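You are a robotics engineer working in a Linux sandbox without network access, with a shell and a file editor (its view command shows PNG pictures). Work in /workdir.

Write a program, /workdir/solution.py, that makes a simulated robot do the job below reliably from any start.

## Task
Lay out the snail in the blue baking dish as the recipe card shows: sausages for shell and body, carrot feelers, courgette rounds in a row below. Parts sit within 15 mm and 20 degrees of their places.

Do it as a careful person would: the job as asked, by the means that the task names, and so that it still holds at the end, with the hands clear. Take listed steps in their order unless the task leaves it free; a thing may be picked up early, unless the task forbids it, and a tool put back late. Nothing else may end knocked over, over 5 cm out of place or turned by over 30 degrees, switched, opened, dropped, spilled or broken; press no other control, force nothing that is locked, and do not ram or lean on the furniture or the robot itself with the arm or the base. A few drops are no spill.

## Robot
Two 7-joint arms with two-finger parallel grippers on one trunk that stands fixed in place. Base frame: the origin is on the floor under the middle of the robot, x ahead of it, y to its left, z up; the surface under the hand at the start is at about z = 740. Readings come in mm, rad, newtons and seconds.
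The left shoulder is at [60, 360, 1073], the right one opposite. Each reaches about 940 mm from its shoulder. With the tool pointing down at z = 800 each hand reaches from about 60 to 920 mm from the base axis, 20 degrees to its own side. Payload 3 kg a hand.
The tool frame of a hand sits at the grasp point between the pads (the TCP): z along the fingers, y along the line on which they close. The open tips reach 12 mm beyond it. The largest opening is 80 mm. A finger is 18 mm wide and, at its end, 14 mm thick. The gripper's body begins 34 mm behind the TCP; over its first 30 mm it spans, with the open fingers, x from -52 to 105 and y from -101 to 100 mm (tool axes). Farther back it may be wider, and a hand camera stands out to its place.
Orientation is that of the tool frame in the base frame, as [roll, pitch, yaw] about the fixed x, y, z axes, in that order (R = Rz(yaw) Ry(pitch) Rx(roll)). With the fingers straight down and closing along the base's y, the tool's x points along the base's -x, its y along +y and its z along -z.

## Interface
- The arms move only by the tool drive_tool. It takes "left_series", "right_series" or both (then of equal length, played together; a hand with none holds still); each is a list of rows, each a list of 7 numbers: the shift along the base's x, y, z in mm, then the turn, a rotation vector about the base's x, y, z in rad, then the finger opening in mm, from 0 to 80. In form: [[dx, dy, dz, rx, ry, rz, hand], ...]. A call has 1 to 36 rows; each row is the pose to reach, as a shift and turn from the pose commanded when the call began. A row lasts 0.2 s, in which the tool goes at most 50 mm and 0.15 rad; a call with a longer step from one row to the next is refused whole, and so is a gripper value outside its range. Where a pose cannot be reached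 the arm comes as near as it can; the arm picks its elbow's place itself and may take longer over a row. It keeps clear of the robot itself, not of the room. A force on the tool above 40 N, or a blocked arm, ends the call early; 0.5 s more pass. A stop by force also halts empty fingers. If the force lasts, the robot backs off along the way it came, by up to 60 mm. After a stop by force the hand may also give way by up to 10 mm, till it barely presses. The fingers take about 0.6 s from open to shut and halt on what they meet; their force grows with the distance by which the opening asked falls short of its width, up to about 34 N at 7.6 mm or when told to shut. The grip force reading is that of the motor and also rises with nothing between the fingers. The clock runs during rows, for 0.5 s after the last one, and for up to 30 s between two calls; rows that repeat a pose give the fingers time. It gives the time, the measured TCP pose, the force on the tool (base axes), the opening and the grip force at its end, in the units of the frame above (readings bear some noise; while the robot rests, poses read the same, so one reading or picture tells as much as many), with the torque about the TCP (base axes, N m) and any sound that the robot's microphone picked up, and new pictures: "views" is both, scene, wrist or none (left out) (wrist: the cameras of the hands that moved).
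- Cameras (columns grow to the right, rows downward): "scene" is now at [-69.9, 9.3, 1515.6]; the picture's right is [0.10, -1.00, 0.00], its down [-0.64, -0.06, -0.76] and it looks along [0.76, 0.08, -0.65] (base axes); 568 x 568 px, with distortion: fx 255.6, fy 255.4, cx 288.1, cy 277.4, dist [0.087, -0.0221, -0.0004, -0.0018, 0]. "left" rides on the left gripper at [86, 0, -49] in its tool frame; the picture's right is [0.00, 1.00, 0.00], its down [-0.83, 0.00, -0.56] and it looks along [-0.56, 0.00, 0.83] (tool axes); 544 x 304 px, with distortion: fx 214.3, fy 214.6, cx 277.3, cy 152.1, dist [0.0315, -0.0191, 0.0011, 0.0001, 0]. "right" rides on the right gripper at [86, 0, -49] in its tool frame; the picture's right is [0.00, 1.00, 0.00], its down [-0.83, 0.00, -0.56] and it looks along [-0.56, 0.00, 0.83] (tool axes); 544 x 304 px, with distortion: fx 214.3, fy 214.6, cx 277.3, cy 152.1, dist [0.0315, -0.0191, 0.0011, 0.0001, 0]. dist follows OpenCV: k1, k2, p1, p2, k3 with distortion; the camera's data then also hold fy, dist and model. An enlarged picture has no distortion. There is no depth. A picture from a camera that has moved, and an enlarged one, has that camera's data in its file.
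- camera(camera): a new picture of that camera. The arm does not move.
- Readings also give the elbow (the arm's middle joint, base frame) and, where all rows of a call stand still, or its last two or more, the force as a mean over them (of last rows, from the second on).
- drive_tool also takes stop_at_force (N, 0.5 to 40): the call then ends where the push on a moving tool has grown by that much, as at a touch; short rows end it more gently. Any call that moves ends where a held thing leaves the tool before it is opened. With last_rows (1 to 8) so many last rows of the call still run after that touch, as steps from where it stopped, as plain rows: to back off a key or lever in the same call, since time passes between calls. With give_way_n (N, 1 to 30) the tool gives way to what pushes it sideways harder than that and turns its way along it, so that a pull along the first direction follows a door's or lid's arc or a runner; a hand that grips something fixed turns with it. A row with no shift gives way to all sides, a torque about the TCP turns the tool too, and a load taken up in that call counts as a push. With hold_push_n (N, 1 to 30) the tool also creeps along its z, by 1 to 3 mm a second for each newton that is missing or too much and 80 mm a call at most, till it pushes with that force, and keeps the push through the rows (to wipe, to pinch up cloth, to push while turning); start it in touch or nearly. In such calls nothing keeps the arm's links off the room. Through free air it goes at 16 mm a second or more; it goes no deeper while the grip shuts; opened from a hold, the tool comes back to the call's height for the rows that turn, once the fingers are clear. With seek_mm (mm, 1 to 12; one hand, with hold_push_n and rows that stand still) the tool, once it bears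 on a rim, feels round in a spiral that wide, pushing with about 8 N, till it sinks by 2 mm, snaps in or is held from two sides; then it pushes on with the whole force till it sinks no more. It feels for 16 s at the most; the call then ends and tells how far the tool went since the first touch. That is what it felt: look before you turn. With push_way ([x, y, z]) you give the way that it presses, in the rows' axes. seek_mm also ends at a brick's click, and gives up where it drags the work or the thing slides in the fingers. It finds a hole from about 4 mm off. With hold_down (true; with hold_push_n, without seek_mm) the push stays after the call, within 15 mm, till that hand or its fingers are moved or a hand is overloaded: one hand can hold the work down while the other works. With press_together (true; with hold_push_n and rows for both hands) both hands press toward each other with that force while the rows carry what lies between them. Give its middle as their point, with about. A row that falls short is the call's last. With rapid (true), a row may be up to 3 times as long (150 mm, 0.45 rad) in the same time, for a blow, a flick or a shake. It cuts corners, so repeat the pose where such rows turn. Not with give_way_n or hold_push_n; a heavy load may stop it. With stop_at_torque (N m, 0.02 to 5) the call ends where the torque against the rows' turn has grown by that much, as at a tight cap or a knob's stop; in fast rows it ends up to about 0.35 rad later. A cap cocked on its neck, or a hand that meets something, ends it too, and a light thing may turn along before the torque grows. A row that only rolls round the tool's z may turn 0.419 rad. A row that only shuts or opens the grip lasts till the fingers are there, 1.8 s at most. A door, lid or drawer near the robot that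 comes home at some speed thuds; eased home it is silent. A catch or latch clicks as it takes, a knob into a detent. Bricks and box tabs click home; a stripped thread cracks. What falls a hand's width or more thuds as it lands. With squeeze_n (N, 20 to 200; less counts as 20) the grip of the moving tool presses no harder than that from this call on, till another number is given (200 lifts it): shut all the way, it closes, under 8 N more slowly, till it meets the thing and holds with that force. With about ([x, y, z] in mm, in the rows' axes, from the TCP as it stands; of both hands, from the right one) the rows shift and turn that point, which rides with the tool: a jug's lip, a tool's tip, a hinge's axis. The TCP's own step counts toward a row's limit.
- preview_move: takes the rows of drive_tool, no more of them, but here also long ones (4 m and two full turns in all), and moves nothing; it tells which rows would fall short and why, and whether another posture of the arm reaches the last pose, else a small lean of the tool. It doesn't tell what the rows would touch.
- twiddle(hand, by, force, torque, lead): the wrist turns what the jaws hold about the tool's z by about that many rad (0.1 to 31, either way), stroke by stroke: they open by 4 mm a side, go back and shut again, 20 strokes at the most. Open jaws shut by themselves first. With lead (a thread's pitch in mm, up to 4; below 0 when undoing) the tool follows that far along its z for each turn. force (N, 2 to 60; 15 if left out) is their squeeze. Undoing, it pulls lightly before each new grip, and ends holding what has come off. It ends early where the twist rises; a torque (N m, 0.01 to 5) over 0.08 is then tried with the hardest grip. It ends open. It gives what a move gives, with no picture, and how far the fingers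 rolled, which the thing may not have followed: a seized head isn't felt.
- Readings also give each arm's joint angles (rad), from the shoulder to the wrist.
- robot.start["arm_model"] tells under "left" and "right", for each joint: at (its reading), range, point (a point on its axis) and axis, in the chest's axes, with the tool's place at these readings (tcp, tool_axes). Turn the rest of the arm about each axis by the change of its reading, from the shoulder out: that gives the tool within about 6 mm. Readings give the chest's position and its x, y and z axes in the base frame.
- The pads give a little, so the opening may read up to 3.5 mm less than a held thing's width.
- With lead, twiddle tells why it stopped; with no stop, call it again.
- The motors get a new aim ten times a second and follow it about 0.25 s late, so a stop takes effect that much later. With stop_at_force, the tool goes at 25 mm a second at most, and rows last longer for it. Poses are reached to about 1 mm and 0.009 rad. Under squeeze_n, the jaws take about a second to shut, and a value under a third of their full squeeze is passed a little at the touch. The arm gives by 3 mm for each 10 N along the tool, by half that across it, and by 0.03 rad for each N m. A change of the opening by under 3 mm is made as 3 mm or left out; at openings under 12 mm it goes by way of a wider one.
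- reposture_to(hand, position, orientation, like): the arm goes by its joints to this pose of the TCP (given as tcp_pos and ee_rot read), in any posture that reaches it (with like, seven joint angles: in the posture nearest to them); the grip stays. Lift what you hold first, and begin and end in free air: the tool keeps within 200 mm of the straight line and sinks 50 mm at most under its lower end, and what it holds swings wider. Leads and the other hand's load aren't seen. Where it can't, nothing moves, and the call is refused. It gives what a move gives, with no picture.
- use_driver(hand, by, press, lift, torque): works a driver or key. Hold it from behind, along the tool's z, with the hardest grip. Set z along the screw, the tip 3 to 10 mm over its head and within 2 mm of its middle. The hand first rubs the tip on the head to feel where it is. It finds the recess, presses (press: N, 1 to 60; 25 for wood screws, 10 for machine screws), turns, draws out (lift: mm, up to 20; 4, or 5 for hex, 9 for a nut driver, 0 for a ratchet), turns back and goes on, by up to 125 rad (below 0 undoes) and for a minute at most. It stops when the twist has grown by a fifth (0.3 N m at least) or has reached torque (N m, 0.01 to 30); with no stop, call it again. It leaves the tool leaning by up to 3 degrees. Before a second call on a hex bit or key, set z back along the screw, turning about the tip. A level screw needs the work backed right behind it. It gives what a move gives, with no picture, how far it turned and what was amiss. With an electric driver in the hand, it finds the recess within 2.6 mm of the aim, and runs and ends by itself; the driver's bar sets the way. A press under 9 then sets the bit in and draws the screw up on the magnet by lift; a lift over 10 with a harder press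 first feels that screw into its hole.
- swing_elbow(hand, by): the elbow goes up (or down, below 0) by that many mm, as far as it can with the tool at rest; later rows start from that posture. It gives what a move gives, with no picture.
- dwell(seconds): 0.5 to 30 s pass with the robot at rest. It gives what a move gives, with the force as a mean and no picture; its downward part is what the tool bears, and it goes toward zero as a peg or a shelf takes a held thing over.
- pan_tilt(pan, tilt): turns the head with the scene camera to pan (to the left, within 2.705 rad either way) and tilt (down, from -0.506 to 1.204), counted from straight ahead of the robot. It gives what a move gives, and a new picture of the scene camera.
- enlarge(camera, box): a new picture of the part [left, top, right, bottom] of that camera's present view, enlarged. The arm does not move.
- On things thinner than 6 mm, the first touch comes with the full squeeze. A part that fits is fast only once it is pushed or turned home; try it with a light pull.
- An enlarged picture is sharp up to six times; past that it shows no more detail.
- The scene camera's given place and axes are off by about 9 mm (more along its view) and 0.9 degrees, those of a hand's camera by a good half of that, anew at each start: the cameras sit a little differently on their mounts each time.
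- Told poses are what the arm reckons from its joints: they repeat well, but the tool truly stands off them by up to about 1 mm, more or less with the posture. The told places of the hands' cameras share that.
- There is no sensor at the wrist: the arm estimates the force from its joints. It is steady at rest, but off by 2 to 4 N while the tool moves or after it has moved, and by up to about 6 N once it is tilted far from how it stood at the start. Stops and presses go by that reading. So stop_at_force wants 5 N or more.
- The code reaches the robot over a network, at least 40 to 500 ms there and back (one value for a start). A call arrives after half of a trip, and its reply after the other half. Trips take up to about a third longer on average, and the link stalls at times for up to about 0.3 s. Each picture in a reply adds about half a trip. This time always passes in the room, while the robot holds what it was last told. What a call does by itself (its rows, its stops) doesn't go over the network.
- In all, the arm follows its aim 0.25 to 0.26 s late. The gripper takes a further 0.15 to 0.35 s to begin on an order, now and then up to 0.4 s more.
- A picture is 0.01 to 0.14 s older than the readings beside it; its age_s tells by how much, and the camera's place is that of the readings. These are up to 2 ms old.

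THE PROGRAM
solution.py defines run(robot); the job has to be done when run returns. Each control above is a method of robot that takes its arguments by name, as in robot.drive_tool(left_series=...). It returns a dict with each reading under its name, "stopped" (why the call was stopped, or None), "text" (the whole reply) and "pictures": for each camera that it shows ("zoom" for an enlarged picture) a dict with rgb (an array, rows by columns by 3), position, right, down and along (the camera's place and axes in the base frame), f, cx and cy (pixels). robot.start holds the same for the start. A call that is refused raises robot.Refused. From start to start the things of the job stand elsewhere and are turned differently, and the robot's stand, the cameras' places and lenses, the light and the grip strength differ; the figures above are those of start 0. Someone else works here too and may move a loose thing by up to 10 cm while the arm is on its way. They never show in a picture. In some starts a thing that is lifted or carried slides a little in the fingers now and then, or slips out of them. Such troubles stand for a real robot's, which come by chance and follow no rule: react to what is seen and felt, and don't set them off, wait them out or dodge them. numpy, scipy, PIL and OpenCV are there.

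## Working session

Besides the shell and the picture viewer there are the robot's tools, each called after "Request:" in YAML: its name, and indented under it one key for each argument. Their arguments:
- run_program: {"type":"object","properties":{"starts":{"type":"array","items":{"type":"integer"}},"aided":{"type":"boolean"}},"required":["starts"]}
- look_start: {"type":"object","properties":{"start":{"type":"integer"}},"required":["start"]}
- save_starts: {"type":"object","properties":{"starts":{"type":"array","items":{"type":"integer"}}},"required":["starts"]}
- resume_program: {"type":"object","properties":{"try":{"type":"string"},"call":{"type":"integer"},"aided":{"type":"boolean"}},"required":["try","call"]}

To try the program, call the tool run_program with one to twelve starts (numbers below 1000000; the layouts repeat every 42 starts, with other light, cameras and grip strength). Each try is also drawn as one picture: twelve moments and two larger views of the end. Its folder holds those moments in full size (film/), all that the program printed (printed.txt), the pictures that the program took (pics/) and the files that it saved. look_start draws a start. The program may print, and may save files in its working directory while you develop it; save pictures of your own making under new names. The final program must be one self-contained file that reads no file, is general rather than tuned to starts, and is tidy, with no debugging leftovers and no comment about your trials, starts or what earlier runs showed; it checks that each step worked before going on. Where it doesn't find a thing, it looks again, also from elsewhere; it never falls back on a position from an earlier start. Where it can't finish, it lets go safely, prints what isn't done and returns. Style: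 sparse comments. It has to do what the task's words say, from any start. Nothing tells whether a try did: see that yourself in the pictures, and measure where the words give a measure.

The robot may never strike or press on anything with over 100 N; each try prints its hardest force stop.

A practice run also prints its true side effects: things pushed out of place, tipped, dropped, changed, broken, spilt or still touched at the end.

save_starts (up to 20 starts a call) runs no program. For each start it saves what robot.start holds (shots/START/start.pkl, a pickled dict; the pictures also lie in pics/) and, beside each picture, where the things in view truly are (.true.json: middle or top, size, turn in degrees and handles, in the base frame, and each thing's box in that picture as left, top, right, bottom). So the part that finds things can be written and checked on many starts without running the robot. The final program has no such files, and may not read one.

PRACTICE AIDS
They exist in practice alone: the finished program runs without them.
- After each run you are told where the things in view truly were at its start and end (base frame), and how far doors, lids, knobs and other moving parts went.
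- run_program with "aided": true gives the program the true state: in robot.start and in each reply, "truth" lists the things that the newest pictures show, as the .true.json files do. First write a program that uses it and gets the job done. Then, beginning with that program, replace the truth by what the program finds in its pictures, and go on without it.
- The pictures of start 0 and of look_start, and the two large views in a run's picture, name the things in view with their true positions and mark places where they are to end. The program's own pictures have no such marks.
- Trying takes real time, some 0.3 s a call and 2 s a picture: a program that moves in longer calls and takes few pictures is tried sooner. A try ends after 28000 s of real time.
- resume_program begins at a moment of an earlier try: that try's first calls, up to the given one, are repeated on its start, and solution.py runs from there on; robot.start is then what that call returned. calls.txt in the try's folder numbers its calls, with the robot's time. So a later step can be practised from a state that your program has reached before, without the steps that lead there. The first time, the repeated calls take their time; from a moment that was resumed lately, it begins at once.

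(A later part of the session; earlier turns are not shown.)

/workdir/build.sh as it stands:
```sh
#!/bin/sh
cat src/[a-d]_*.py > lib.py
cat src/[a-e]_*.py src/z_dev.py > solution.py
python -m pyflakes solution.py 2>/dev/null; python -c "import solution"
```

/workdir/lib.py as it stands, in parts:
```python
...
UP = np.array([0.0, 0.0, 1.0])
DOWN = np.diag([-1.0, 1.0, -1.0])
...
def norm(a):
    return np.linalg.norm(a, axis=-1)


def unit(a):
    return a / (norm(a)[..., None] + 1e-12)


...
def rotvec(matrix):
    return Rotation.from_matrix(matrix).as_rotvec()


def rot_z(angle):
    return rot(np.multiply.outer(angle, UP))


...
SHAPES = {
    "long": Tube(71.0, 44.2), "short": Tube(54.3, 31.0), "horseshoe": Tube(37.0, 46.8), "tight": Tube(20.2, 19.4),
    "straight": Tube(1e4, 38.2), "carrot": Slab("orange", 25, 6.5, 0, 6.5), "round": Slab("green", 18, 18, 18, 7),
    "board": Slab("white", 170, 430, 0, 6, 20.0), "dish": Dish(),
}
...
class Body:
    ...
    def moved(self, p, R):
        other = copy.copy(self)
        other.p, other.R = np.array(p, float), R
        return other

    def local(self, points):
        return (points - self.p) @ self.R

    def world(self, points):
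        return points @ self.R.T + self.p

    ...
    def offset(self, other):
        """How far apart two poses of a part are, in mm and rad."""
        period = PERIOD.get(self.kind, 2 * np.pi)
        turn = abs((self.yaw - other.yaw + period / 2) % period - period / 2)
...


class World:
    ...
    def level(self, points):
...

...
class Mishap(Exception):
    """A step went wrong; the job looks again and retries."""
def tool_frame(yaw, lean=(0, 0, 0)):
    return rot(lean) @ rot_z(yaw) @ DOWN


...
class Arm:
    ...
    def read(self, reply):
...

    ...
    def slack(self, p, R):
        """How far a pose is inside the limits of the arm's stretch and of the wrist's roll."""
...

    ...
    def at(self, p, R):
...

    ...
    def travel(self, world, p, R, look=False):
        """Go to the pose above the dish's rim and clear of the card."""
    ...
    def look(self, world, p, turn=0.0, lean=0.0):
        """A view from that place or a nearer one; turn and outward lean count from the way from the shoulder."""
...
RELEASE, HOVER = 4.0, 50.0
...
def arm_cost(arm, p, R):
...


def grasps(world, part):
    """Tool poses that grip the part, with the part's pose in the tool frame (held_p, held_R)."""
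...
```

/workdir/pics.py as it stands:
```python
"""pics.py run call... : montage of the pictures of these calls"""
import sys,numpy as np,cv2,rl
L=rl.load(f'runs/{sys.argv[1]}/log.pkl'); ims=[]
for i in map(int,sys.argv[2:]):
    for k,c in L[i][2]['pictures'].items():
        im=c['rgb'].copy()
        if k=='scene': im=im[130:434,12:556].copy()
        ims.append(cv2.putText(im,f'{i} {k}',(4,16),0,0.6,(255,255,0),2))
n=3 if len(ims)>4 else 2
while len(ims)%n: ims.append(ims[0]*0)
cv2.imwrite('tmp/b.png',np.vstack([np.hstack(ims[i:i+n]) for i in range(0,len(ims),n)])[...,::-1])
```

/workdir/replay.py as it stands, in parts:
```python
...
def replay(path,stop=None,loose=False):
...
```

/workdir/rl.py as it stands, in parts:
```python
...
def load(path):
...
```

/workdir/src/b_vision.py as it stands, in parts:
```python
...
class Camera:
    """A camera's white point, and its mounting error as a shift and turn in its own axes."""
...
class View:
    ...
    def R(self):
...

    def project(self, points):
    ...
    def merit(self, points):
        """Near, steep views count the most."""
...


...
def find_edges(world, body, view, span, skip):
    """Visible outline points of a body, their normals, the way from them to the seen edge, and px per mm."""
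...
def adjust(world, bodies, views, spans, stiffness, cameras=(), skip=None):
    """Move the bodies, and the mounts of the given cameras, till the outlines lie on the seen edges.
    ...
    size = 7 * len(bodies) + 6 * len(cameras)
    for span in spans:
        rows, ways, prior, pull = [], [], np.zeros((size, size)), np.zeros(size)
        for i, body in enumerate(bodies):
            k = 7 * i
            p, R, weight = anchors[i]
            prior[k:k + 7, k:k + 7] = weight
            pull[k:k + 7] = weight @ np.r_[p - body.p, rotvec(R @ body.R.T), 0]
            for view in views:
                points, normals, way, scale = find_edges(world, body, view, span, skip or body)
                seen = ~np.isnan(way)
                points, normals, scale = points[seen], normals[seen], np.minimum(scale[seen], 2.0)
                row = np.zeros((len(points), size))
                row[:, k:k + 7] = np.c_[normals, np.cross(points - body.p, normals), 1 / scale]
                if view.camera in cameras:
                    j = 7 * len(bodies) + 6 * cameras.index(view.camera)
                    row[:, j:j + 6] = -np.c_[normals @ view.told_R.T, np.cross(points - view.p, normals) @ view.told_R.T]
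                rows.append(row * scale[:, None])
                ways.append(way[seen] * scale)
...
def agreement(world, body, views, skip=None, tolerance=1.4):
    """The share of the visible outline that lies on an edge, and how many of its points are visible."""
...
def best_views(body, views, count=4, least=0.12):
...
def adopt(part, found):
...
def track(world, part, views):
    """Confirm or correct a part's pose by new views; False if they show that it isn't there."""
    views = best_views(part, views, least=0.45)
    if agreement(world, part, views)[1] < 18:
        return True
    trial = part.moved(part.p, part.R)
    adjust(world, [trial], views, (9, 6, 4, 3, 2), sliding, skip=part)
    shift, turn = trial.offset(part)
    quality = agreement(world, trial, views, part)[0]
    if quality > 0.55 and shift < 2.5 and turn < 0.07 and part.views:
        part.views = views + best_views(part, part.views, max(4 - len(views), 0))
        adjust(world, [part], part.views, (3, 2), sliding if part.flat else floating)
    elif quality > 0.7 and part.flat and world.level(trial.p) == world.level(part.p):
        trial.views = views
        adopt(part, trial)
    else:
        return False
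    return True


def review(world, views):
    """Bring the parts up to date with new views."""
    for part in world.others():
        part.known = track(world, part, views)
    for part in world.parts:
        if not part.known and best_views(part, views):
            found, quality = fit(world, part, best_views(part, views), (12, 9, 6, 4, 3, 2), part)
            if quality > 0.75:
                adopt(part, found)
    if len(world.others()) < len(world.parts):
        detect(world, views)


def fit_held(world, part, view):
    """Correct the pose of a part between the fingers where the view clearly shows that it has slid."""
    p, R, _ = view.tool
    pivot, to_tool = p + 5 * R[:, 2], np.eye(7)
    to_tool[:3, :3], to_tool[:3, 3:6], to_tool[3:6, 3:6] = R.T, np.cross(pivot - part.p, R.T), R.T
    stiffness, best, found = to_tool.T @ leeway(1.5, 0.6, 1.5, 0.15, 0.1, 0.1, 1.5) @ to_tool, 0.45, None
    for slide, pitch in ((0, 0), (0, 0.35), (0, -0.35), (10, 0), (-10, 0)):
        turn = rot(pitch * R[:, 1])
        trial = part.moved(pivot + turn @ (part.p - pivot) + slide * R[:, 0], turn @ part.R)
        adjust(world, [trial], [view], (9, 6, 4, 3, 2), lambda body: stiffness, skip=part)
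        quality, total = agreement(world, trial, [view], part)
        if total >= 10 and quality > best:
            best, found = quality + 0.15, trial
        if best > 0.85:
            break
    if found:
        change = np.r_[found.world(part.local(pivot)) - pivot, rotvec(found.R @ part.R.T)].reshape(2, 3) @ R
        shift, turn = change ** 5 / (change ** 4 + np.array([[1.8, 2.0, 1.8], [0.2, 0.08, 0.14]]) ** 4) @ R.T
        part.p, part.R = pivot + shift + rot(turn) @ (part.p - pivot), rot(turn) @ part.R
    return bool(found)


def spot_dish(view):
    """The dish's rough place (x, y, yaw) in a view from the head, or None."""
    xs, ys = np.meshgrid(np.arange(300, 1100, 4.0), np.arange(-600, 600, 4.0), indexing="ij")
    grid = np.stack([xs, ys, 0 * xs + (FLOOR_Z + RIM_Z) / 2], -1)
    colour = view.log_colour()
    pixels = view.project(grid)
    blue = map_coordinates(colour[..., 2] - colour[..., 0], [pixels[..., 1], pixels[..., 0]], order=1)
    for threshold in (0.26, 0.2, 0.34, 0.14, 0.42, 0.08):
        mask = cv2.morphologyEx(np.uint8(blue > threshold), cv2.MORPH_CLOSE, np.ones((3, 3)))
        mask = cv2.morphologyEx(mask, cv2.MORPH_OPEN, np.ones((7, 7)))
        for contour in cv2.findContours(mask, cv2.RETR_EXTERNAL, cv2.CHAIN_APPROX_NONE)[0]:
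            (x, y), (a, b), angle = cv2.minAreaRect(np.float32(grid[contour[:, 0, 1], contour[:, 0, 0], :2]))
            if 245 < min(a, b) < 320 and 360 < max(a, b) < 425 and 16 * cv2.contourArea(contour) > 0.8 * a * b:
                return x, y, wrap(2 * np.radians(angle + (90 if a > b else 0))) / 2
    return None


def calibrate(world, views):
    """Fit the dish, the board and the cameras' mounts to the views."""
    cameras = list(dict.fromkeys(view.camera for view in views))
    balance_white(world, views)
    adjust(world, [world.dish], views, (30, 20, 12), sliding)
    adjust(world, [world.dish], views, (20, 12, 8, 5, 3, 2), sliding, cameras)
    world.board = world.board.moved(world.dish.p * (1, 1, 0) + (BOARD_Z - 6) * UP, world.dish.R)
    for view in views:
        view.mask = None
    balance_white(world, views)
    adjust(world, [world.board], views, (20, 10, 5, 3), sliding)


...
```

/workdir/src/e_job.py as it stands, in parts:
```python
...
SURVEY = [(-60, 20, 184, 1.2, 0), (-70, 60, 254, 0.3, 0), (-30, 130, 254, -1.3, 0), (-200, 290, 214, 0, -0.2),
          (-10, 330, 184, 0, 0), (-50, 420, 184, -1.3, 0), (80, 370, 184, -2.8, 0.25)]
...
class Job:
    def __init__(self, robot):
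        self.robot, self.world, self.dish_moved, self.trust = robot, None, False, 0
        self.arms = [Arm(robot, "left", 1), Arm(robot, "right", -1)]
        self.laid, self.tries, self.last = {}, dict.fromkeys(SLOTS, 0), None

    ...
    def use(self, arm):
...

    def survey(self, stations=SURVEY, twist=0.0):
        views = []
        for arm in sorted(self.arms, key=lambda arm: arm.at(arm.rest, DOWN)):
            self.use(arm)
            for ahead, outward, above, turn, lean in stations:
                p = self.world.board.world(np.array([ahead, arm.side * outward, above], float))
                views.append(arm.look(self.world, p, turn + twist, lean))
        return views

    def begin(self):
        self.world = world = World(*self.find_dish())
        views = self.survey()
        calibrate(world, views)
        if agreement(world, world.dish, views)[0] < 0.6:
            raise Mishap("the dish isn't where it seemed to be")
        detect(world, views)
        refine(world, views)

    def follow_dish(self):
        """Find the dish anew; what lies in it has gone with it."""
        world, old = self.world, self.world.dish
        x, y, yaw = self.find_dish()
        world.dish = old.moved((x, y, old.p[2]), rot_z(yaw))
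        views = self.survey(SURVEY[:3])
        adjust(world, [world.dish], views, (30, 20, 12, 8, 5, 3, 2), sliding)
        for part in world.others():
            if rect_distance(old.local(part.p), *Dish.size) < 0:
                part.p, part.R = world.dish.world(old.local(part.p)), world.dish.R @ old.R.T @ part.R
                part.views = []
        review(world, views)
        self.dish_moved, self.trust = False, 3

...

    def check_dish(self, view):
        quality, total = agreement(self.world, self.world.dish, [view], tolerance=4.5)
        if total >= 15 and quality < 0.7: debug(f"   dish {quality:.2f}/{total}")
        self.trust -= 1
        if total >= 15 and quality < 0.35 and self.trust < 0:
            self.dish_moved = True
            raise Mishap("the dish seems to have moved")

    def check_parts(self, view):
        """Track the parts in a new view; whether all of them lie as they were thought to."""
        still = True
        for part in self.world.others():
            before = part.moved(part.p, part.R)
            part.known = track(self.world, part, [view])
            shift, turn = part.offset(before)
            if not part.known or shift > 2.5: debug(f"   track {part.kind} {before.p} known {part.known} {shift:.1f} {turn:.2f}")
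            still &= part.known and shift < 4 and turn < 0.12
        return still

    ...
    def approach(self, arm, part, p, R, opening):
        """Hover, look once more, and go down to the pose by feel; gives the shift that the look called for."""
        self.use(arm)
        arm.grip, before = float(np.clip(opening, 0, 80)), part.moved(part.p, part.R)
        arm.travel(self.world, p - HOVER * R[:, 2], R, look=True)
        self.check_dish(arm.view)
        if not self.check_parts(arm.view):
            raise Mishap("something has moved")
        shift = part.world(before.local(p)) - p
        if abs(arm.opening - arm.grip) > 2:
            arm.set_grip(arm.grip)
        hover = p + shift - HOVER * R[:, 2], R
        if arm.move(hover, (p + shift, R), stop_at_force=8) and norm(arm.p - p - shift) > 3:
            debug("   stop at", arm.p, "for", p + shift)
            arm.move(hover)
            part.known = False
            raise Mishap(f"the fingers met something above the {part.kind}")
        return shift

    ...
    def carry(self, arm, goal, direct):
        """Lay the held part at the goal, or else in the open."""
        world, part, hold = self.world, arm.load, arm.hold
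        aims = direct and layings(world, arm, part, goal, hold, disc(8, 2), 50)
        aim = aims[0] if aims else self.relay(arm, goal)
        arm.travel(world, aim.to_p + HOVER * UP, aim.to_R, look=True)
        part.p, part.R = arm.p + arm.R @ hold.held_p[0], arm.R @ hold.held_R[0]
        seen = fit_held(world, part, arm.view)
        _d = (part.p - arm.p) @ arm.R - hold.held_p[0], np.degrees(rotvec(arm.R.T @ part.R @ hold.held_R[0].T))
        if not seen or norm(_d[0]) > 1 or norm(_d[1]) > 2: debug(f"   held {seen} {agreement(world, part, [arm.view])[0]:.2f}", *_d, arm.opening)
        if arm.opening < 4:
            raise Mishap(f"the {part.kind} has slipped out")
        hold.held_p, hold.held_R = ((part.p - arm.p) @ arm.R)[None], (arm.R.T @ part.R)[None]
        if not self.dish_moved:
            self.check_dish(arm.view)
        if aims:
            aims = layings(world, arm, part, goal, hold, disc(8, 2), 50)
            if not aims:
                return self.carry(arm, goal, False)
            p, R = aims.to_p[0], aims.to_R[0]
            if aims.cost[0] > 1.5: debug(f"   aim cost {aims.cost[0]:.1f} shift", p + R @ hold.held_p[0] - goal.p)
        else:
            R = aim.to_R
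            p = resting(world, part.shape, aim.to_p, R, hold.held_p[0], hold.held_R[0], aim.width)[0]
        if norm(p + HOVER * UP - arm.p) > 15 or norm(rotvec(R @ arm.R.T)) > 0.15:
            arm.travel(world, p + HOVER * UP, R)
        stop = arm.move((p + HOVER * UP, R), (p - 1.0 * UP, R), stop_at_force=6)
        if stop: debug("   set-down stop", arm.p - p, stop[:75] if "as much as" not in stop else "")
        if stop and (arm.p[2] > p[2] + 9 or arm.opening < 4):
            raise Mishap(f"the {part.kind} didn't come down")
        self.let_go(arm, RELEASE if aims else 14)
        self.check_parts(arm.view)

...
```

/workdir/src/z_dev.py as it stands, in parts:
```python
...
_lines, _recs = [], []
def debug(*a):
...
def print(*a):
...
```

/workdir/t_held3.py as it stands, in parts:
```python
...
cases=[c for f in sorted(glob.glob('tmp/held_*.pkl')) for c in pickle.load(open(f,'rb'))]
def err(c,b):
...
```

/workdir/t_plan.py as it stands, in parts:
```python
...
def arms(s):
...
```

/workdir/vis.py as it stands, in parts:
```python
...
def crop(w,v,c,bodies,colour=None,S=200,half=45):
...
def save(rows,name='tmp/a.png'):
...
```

View /workdir/tmp/b.png

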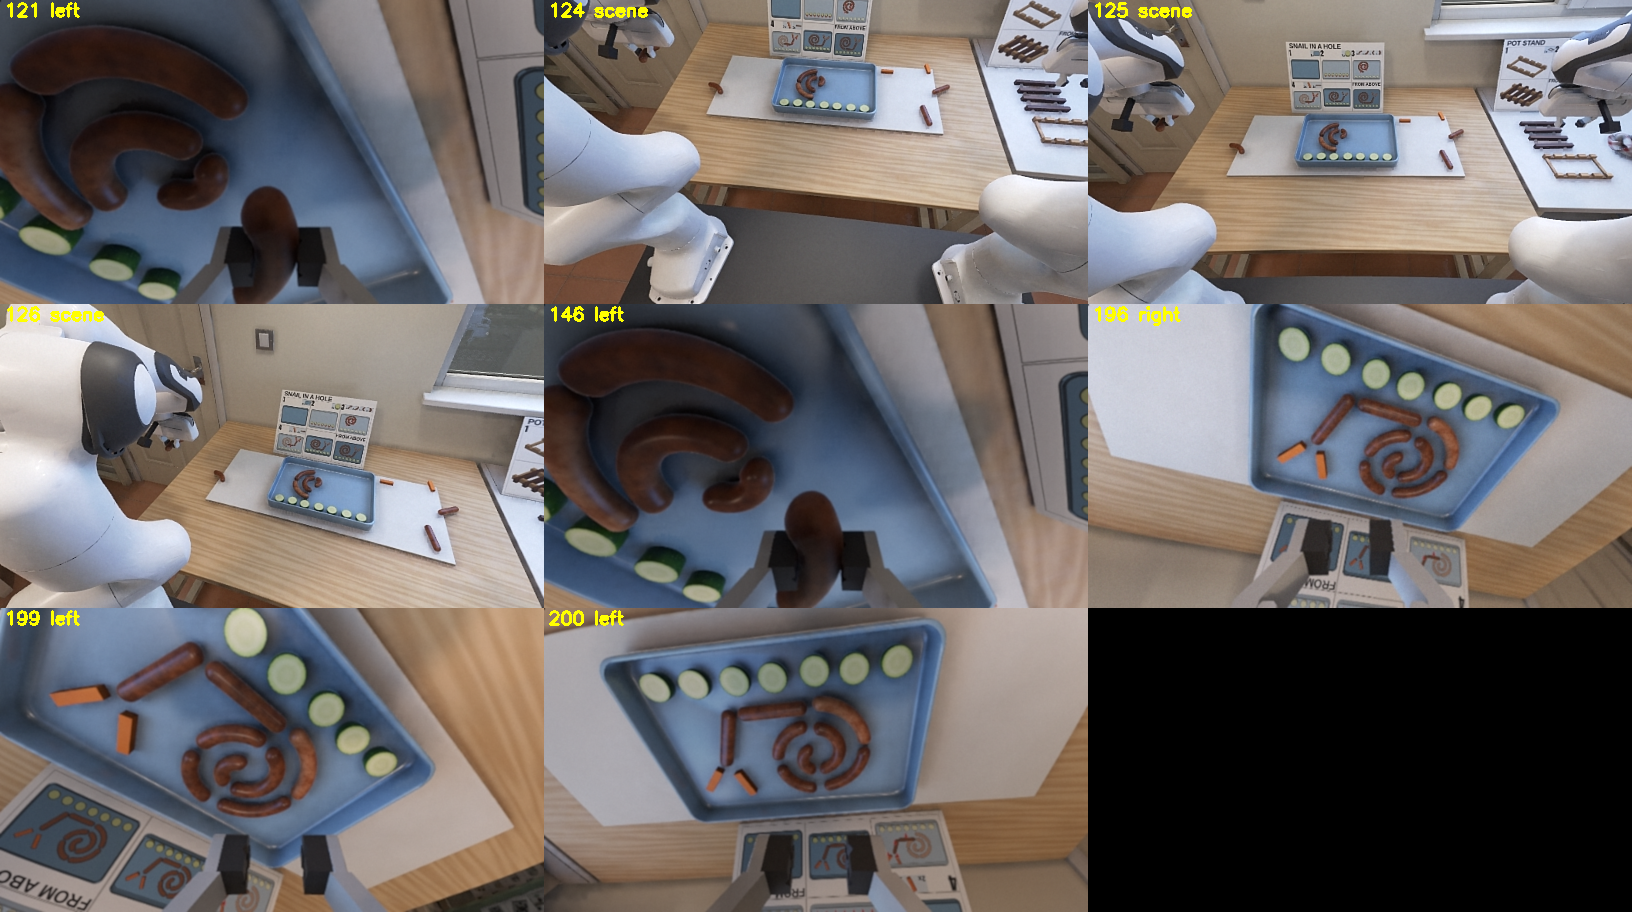

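```bash
cd /workdir && cat > t_x.py <<'EOF'
import sys,numpy as np,cv2,replay,solution as S,pickle,copy
sys.modules['lib']=S
import vis
job=replay.replay('runs/015_start2/log.pkl',121)
w=job.world; v=job.arms[0].view
P,N,way,sc=S.find_edges(w,w.dish,v,6,None); print(way)
im=v.rgb.copy(); sco=np.uint8(np.dstack([v.scores['blue']]*3)*255)
for q in v.project(P):
    for x in (im,sco): cv2.circle(x,tuple(int(a) for a in q),1,(255,0,0),-1)
rows=[[im,sco]]
cv2.imwrite('tmp/b.png',np.hstack(rows[0])[...,::-1])
ims=[]
orig=S.track
def hook(world,part,views):
    b=part.moved(part.p,part.R); r=orig(world,part,views)
    if not r:
        t=part.moved(part.p,part.R); S.adjust(world,[t],views,(9,6,4,3,2),S.sliding,skip=part)
        print(len(S._recs[-1].log)-1,part.kind,part.p,t.offset(part),S.agreement(world,t,views,part),S.agreement(world,part,views),views[0].merit(part.p),len(part.views))
        ims.append([vis.crop(world,views[0],part.p,[part],S=250),vis.crop(world,views[0],part.p,[part],S=250,colour={'carrot':'red'}.get(part.kind,part.shape.colour))]+[vis.crop(world,x,part.p,[part],S=250) for x in part.views])
    return r
S.track=hook
job=replay.replay('runs/015_start3/log.pkl',183)
vis.save(ims)
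EOF
python t_x.py
```

```text
Trouble: the dish seems to have moved.
log ended
[-1.5 -1.4 -1.4  0.3  0.2  nan  nan  nan  nan  nan  nan  nan  nan  nan  nan  nan  nan  nan -0.1 -0.4]
44 round [578.4  21.2 765. ] (np.float64(2.0276034919590558), 0.0) (np.float64(0.4844883342643406), 34) (np.float64(0.5017592610740678), 34) 0.8368515644323399 1
50 carrot [ 854.1 -174.4  752.9] (np.float64(2.3949628394966176), np.float64(0.1357224610430503)) (np.float64(0.8352962471309987), 31) (np.float64(0.7107345540227906), 33) 0.5445646557912174 4
Trouble: something has moved.
68 round [577.9 120.8 765. ] (np.float64(1.4639774310957299), 0.0) (np.float64(0.4886599837423506), 34) (np.float64(0.46996452918487197), 32) 0.8262732150529306 1
180 carrot [ 853.6 -174.2  752.4] (np.float64(5.731266798100165), np.float64(0.22166883063696563)) (np.float64(0.6593497218368366), 38) (np.float64(0.269975821890319), 37) 0.9074385683099673 4
Trouble: something has moved.
log ended
```

View /workdir/tmp/b.png

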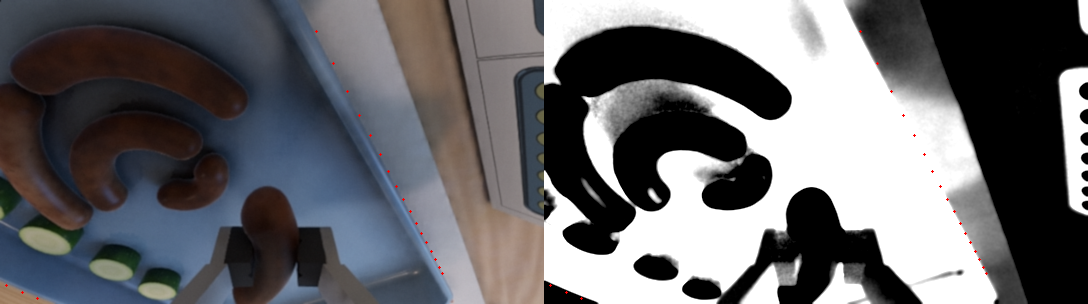

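View /workdir/tmp/a.png

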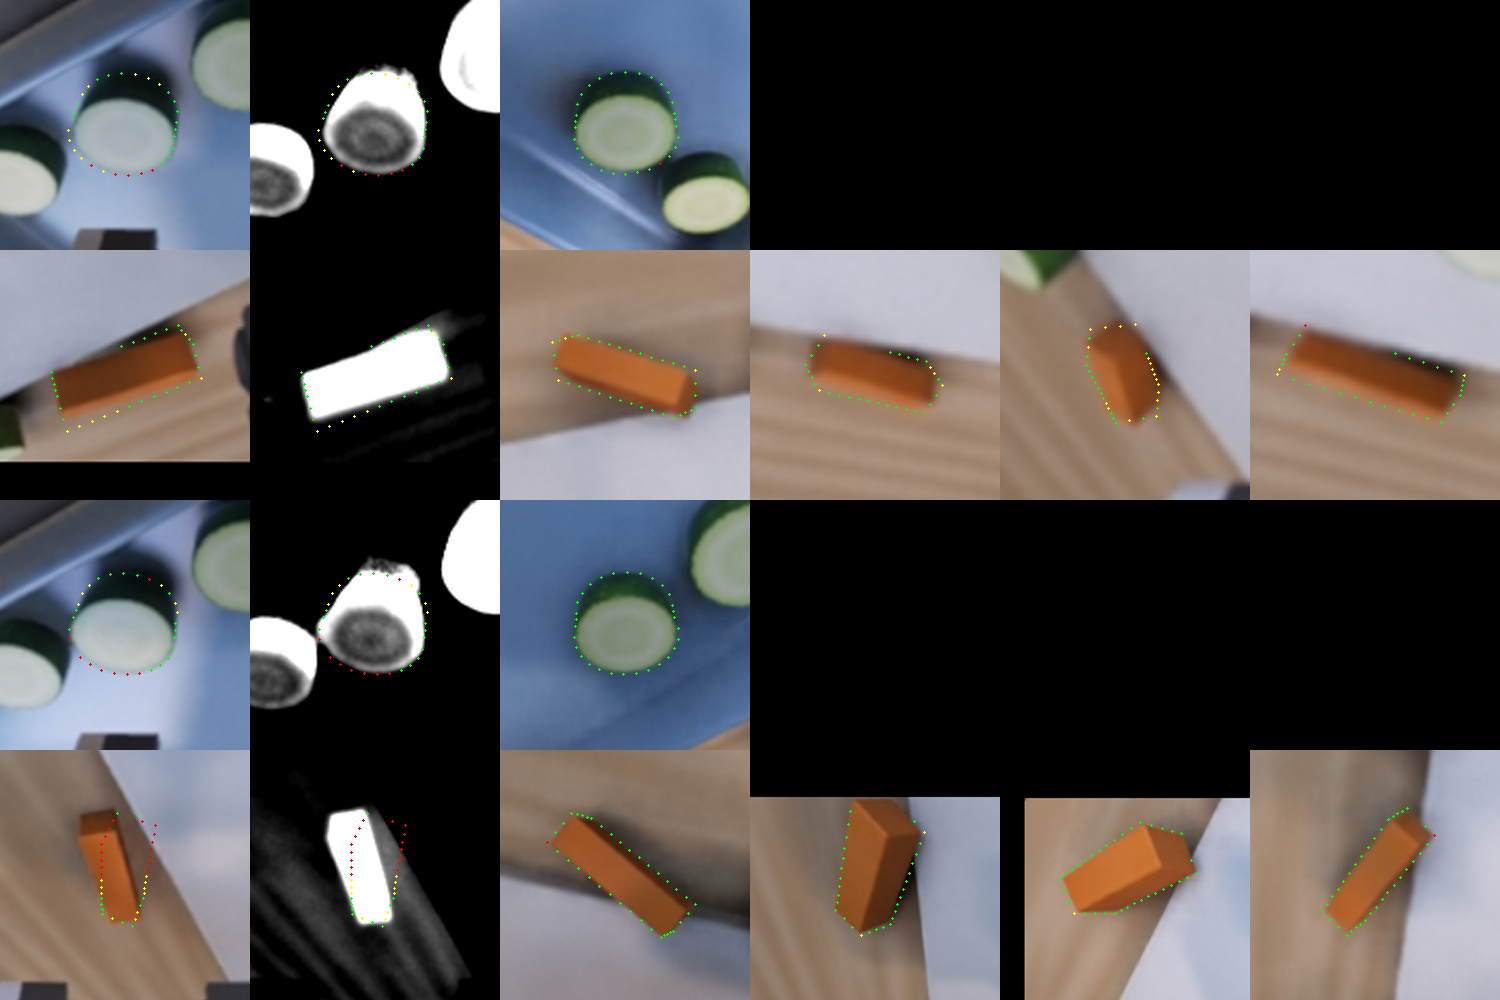

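```bash
cd /workdir && for s in 1 2 3; do python t_held.py runs/015_start$s/log.pkl | tail -1 & done; wait; cat > t_held5.py <<'EOF'
from t_held3 import *
import vis
ims=[]
for c in cases[19:]:
    b0=c['before']; b=b0.moved(b0.p,b0.R); S.fit_held(c['w'],b,c['view']); p,R,op=c['view'].tool
    e0,e1=err(c,b0),err(c,b); d=(b.p-b0.p)@R; r=np.degrees(S.rotvec(b.R@b0.R.T)@R)
    if S.norm(d)>1 or S.norm(r)>2 or S.norm(e0[:2])>2.5 or abs(e0[3])>3:
        print(len(ims),b.kind,op,'fit',d,r,'err0',e0,'err1',e1); ims.append(vis.crop(c['w'],c['view'],b0.p,[b0],S=330,half=55))
vis.save([ims[i:i+5] for i in range(0,len(ims),5)])
EOF
python t_held5.py
```

```text
20
21
20
0 round 33.1 fit [-0.  -0.3 -0. ] [ 4.4 -0.1 -0. ] err0 [-0.   1.1  1.1  0.   4.4] err1 [-0.   1.4  1.1  0.   0.2]
1 tight 46.7 fit [-6.7 -0.   5.2] [ 0.  -0.6  0. ] err0 [ 3.9 -1.1  2.8 -4.3  0.7] err1 [-3.7 -1.  -1.  -4.3  0.1]
2 long 18.2 fit [-0. -0.  0.] [ 0.  -0.1 -0. ] err0 [-0.9 -3.4  5.4  2.  25.3] err1 [-0.9 -3.4  5.4  2.  25.3]
3 round 34.5 fit [-0.  0. -0.] [-0.1 -0.4 -0. ] err0 [ 2.8  1.8  4.2  0.  18.8] err1 [ 2.8  1.8  4.2  0.  19.2]
4 tight 47.9 fit [-0.3 -0.  -0.2] [-0.  -2.2  0. ] err0 [ 2.1  0.1 -0.4 -2.1  1.9] err1 [ 1.9  0.1 -0.2 -1.8  0.3]
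5 round 33.1 fit [-0.2  0.  -0.1] [-0. -1. -0.] err0 [ 3.8  0.6  4.2  0.  17.2] err1 [ 3.5  0.6  4.2  0.  18.3]
6 horseshoe 18.2 fit [-0.9  0.7  2.5] [ 0.  -0.1  2.5] err0 [-1.2  0.6  1.2  1.7  0.1] err1 [-2.1 -0.2 -1.2 -0.8  0. ]
7 tight 21.7 fit [0.2 0.  1. ] [-0.3  1.6 -0. ] err0 [-0.1 -0.3  0.6  1.5  1.4] err1 [ 0.  -0.3 -0.4  1.4  0.2]
8 long 17.5 fit [-0.   0.   0.3] [-2.4  0.   0. ] err0 [-0.5 -0.4  0.1  0.4  0.3] err1 [-0.5 -0.4 -0.2  0.4  2.6]
9 long 17.1 fit [-0.  -0.1 -1.8] [ 0.8 -5.   0.4] err0 [ 0.  -0.7  3.9 -0.2  5.5] err1 [-0.2 -0.5  5.7 -0.5  0.4]
10 long 17.1 fit [-0.  0.  0.] [-0. -0.  0.] err0 [-1.   4.8  4.5 -0.9 44.6] err1 [-1.   4.8  4.5 -0.9 44.6]
```

View /workdir/tmp/a.png

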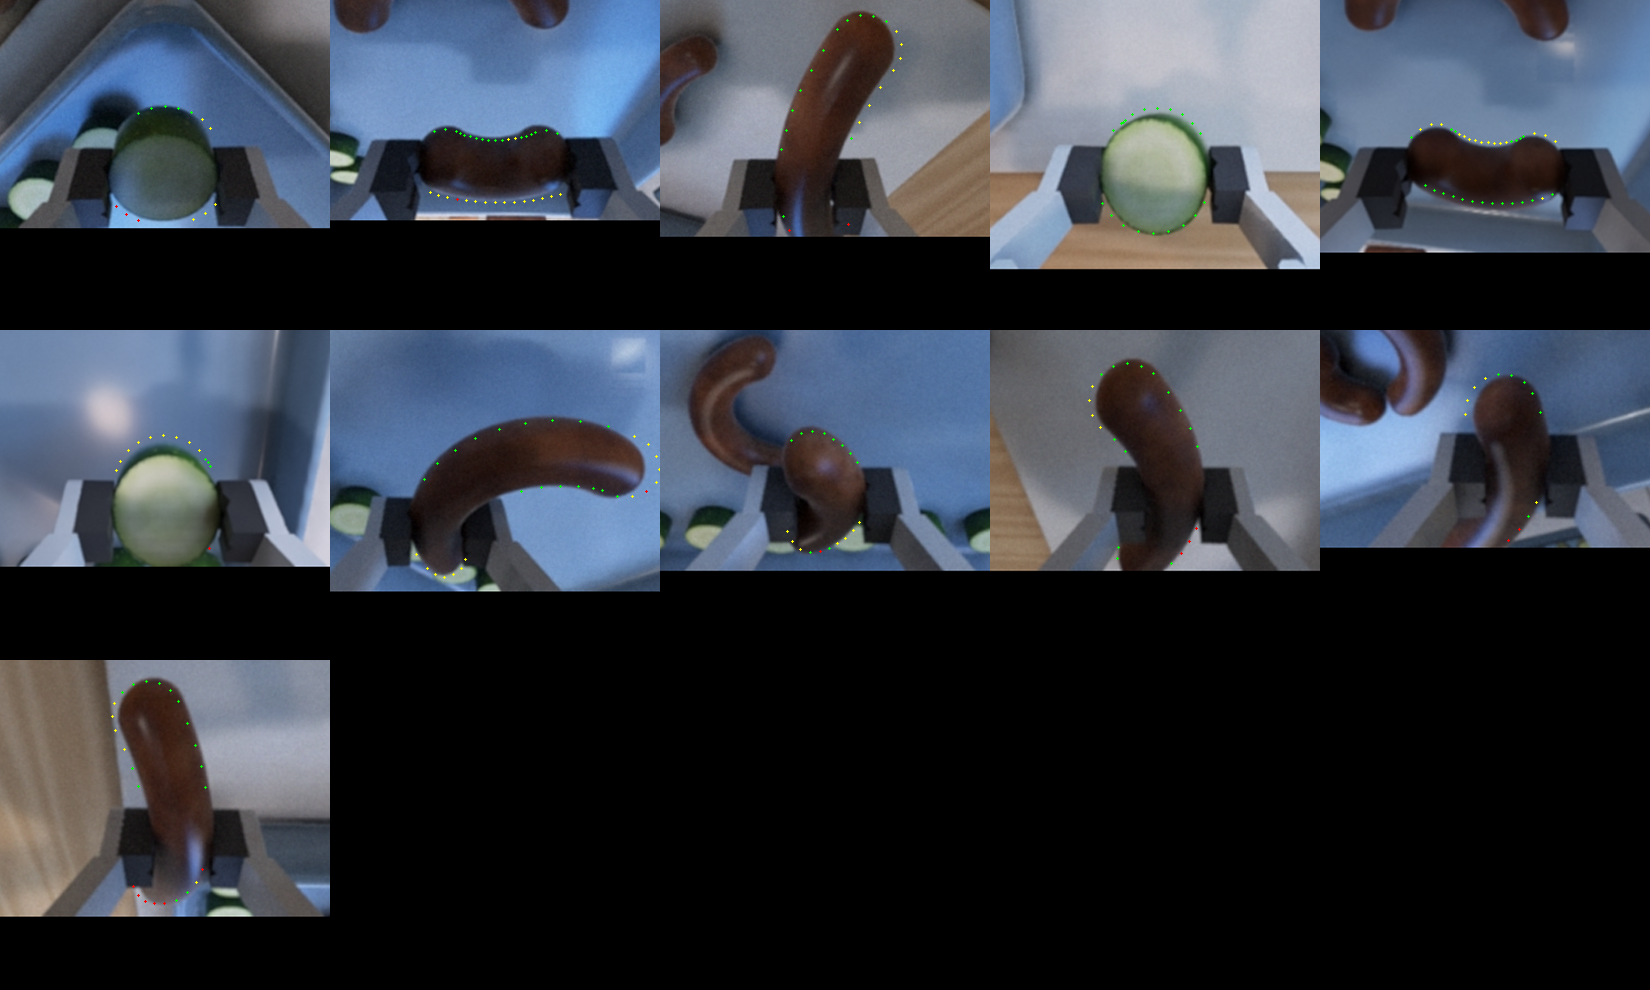

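```bash
cd /workdir && python - <<'EOF'
p='/workdir/src/b_vision.py'; s=open(p).read()
s=s.replace('''        change = np.r_[found.world(part.local(pivot)) - pivot, rotvec(found.R @ part.R.T)].reshape(2, 3) @ R
        shift, turn = change ** 5 / (change ** 4 + np.array([[1.8, 2.0, 1.8], [0.2, 0.08, 0.14]]) ** 4) @ R.T
''','''        sight = unit(pivot - view.p)
        axes = np.column_stack([sight, R[:, 1], np.cross(sight, R[:, 1])])
        shift = axes @ beyond_noise((found.world(part.local(pivot)) - pivot) @ axes, (12, 2, 2))
        turn = R @ beyond_noise(rotvec(found.R @ part.R.T) @ R, (0.2, 0.1, 0.14))
''')
s=s.replace('''def fit_held(''','''def beyond_noise(values, noise):
    return values ** 5 / (values ** 4 + np.array(noise) ** 4)


def fit_held(''')
a=s.index('    quality = agreement(world, trial, views, part)[0]\n'); b=s.index('def review(')
s=s[:a]+'''    quality = agreement(world, trial, views, part)[0]
    if quality > 0.55 and shift < 2.5 and turn < 0.07 and part.views:
        part.views = views + best_views(part, part.views, max(4 - len(views), 0))
        adjust(world, [part], part.views, (3, 2), sliding if part.flat else floating)
    elif quality > 0.7 and part.flat and world.level(trial.p) == world.level(part.p):
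        trial.views = views
        adopt(part, trial)
    else:
        return bool(part.views) and shift < 3.5 and turn < 0.15 and agreement(world, part, views, tolerance=3)[0] > 0.55
    return True


'''+s[b:]
s=s.replace('''        mask = cv2.morphologyEx(mask, cv2.MORPH_OPEN, np.ones((7, 7)))
''','''        mask = cv2.morphologyEx(np.uint8(binary_fill_holes(mask)), cv2.MORPH_OPEN, np.ones((7, 7)))
''')
s=s.replace('''            if 245 < min(a, b) < 320 and 360 < max(a, b) < 425 and 16 * cv2.contourArea(contour) > 0.8 * a * b:
''','''            area = 16 * cv2.contourArea(cv2.convexHull(contour))
            if 245 < min(a, b) < 320 and 360 < max(a, b) < 425 and area > 0.85 * a * b:
''')
s=s.replace('''def calibrate(''','''def dish_stands(world, views):
    quality, total = agreement(world, world.dish, views, tolerance=4.5)
    return total < 15 or quality > 0.45


def calibrate(''')
open(p,'w').write(s)
p='/workdir/src/e_job.py'; s=open(p).read()
a=s.index('    def check_dish('); b=s.index('    def check_parts(')
s=s[:a]+'''    def check_dish(self, arm):
        """Where the hand's view casts doubt on the dish's place, look from higher up."""
        if not dish_stands(self.world, [arm.view]):
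            debug("   dish in doubt")
            pose = arm.aim_p, arm.aim_R
            self.confirm_dish(self.look_over(arm, SURVEY[:2]))
            arm.travel(self.world, *pose, look=True)

    def confirm_dish(self, views):
        self.dish_moved = not dish_stands(self.world, views)
        if self.dish_moved:
            raise Mishap("the dish has moved")

'''+s[b:]
s=s.replace("self.dish_moved, self.trust = robot, None, False, 0","self.dish_moved = robot, None, False").replace("self.dish_moved, self.trust = False, 3","self.dish_moved = False")
a=s.index('    def survey('); b=s.index('    def begin(')
s=s[:a]+'''    def look_over(self, arm, stations, twist=0.0):
        self.use(arm)
        return [arm.look(self.world, self.world.board.world(np.array([ahead, arm.side * outward, above])), turn + twist, lean)
                for ahead, outward, above, turn, lean in stations]

    def survey(self, stations=SURVEY, twist=0.0):
        first, second = sorted(self.arms, key=lambda arm: arm.at(arm.rest, DOWN))
        return self.look_over(first, stations, twist) + self.look_over(second, stations, twist)

'''+s[b:]
s=s.replace("self.check_dish(arm.view)","self.check_dish(arm)")
s=s.replace('''        for view in views:
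            self.check_dish(view)
''','''        self.confirm_dish(views)
''')
s=s.replace('''        arm.travel(world, aim.to_p + HOVER * UP, aim.to_R, look=True)
''','''        arm.travel(world, aim.to_p + HOVER * UP, aim.to_R, look=True)
        if not self.dish_moved:
            self.check_dish(arm)
''').replace('''        if not self.dish_moved:
            self.check_dish(arm)
        if aims:''','''        if aims:''')
s=s.replace('''        if stop: debug("   set-down stop"''','''        if stop and (abs(arm.p[2] - p[2]) > 1.5 or "as much as" not in stop): debug("   set-down stop"''')
open(p,'w').write(s)
EOF
./build.sh; python - <<'EOF'
import rl,glob,solution as S,numpy as np
np.set_printoptions(precision=2)
L=rl.load('runs/015_start2/log.pkl')
for i,(n,kw,r) in enumerate(L):
    if 'scene' in r['pictures'] and i: print(i,S.spot_dish(S.View(r['pictures']['scene'],S.Camera())))
import pickle
for s in range(20):
    f=[p for p in sorted(glob.glob(f'runs/01[123]_start{s}/log.pkl'))][-1]; w=pickle.load(open(f'tmp/w{s}.pkl','rb'))
    r=[r for n,kw,r in rl.load(f)[1:] if 'scene' in r['pictures']][0]
    print(s,np.array(S.spot_dish(S.View(r['pictures']['scene'],S.Camera())))-[*w.dish.p[:2],0],end='; ')
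w=pickle.load(open('tmp/w7.pkl','rb')); part=min(w.parts,key=lambda p:S.norm(p.p[:2]-(905,492)))
print(); print(w.board.p,part.p,np.degrees(part.yaw),np.degrees(part.tilt)); print(part.world(part.shape.beads)[::2])
print([(p.kind,p.p.round()) for p in w.parts if p.p[1]>300])
EOF
python pics.py 011_start7 8 9 10 11
```

```text
3 (696.0, 68.0, np.float64(0.0))
124 (696.0, 68.0, np.float64(0.0))
125 (698.0, 68.0, np.float64(0.0))
126 (702.0, 72.0, np.float64(0.0))
127 (702.0, 64.0, np.float64(0.0))
128 (704.0, 68.0, np.float64(0.0))
130 (706.0, 68.0, np.float64(0.0))
0 [21.64 16.09  0.  ]; 1 [-8.58 15.89  0.  ]; 2 [25.88 -0.55  0.  ]; 3 [  1.18 -11.11   0.  ]; 4 [14.82 22.96  0.  ]; 5 [32.14  5.76  0.  ]; 6 [19.67  2.55  0.  ]; 7 [-15.5    3.84   0.  ]; 8 [13.98 18.83  0.  ]; 9 [18.05  1.4   0.  ]; 10 [18.74  2.89 -0.01]; 11 [35.66  0.78  0.02]; 12 [  1.1  -13.3   -0.01]; 13 [11.84  3.37  0.  ]; 14 [-29.75   4.97   0.  ]; 15 [17.55  8.92  0.  ]; 16 [21.33 -2.3   0.  ]; 17 [15.54 16.06  0.  ]; 18 [ 2.6  -0.42  0.  ]; 19 [28.93 16.18  0.  ]; 
[720.1  166.68 746.  ] [905.61 492.07 749.  ] -88.43467938533225 2.447815350237319e-05
[[897.82 533.28 749.  ]
 [904.53 522.6  749.  ]
 [909.24 510.9  749.  ]
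 [911.81 498.55 749.  ]
 [912.16 485.95 749.  ]
 [910.27 473.48 749.  ]
 [906.2  461.54 749.  ]
 [900.08 450.51 749.  ]]
[('horseshoe', array([775., 442., 761.])), ('tight', array([530., 508., 752.])), ('long', array([906., 492., 749.])), ('long', array([515., 403., 749.])), ('short', array([652., 514., 761.])), ('short', array([730., 559., 761.]))]
```

View /workdir/tmp/b.png

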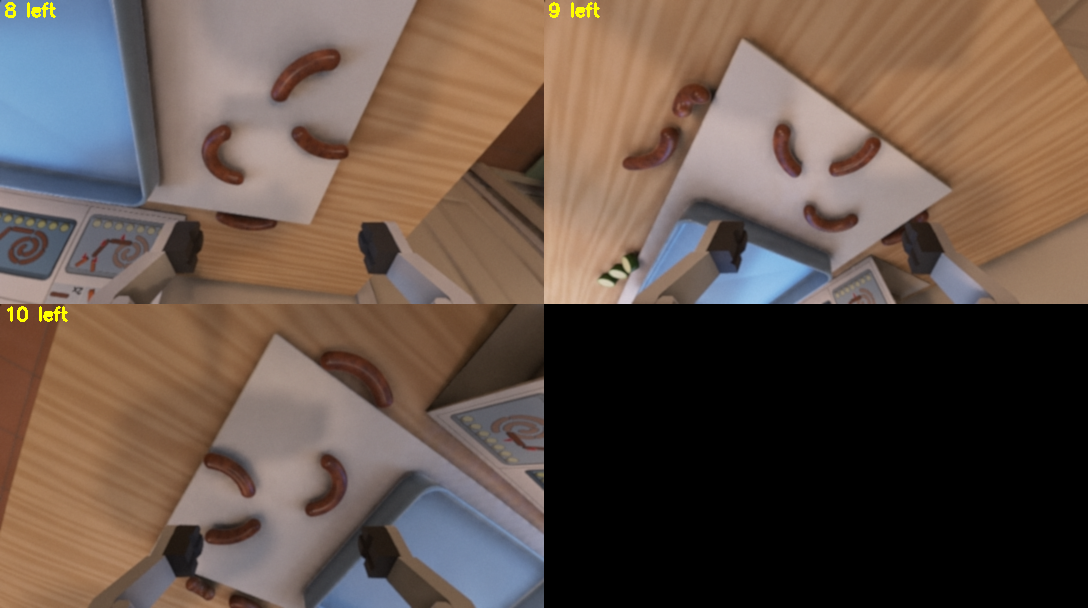

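```bash
cd /workdir && cat > t_x.py <<'EOF'
from t_plan import *
w=pickle.load(open('tmp/w7.pkl','rb')); arm=arms(7)[0]
for p in w.parts: p.shape=SHAPES[p.kind]
part=min(w.parts,key=lambda p:norm(p.p[:2]-(905,492))); part.known=False
end=part.world(part.shape.beads)[-1]
for dx,dy in [(0,0),(6,0),(12,0),(0,-25),(8,-25),(0,25)]:
    out=[]
    for a in (0,15,25,35,45,60,80,100):
        Q=rot_z(-np.radians(a)); b=part.moved(end+Q@(part.p-end)+(dx,dy,0),Q@part.R)
        G=grasps(w,b); c=G.cost+arm_cost(arm,G.p,G.R)
        out.append(f'{a}:{c.min(initial=999):.0f}({G.cost.min(initial=999):.0f})')
    print(dx,dy,' '.join(out))
# best possible reach
for z in (752,756,760):
  for lean in (0,12,20,25,30,35,42):
    R=tool_frame(np.pi*0.8,np.radians(lean)*np.cross([1,0,0],UP)); r=np.arange(780,920.)
    s=arm.slack(np.stack([60+r,360+0*r,z+0*r],-1),R); print(z,lean,r[s>5].max(),end='; ')
  print()
EOF
python t_x.py
```

```text
0 0 0:999(4) 15:999(0) 25:999(0) 35:999(0) 45:999(0) 60:2(1) 80:4(2) 100:999(4)
6 0 0:999(3) 15:999(0) 25:999(0) 35:999(0) 45:8(0) 60:3(1) 80:4(2) 100:999(5)
12 0 0:999(0) 15:999(0) 25:999(0) 35:999(0) 45:999(0) 60:4(1) 80:5(2) 100:999(2)
0 -25 0:999(4) 15:999(0) 25:999(0) 35:999(0) 45:999(1) 60:7(2) 80:999(999) 100:999(999)
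8 -25 0:999(2) 15:999(0) 25:999(0) 35:999(0) 45:999(1) 60:999(2) 80:999(999) 100:999(999)
0 25 0:999(4) 15:999(0) 25:999(0) 35:999(0) 45:999(0) 60:2(0) 80:2(0) 100:3(0)Traceback (most recent call last):
  File "/workdir/t_x.py", line 17, in <module>
    s=arm.slack(np.stack([60+r,360+0*r,z+0*r],-1),R); print(z,lean,r[s>5].max(),end='; ')
                                                                   ~~~~~~~~~~^^
    return umr_maximum(a, axis, None, out, keepdims, initial, where)
ValueError: zero-size array to reduction operation maximum which has no identity
```

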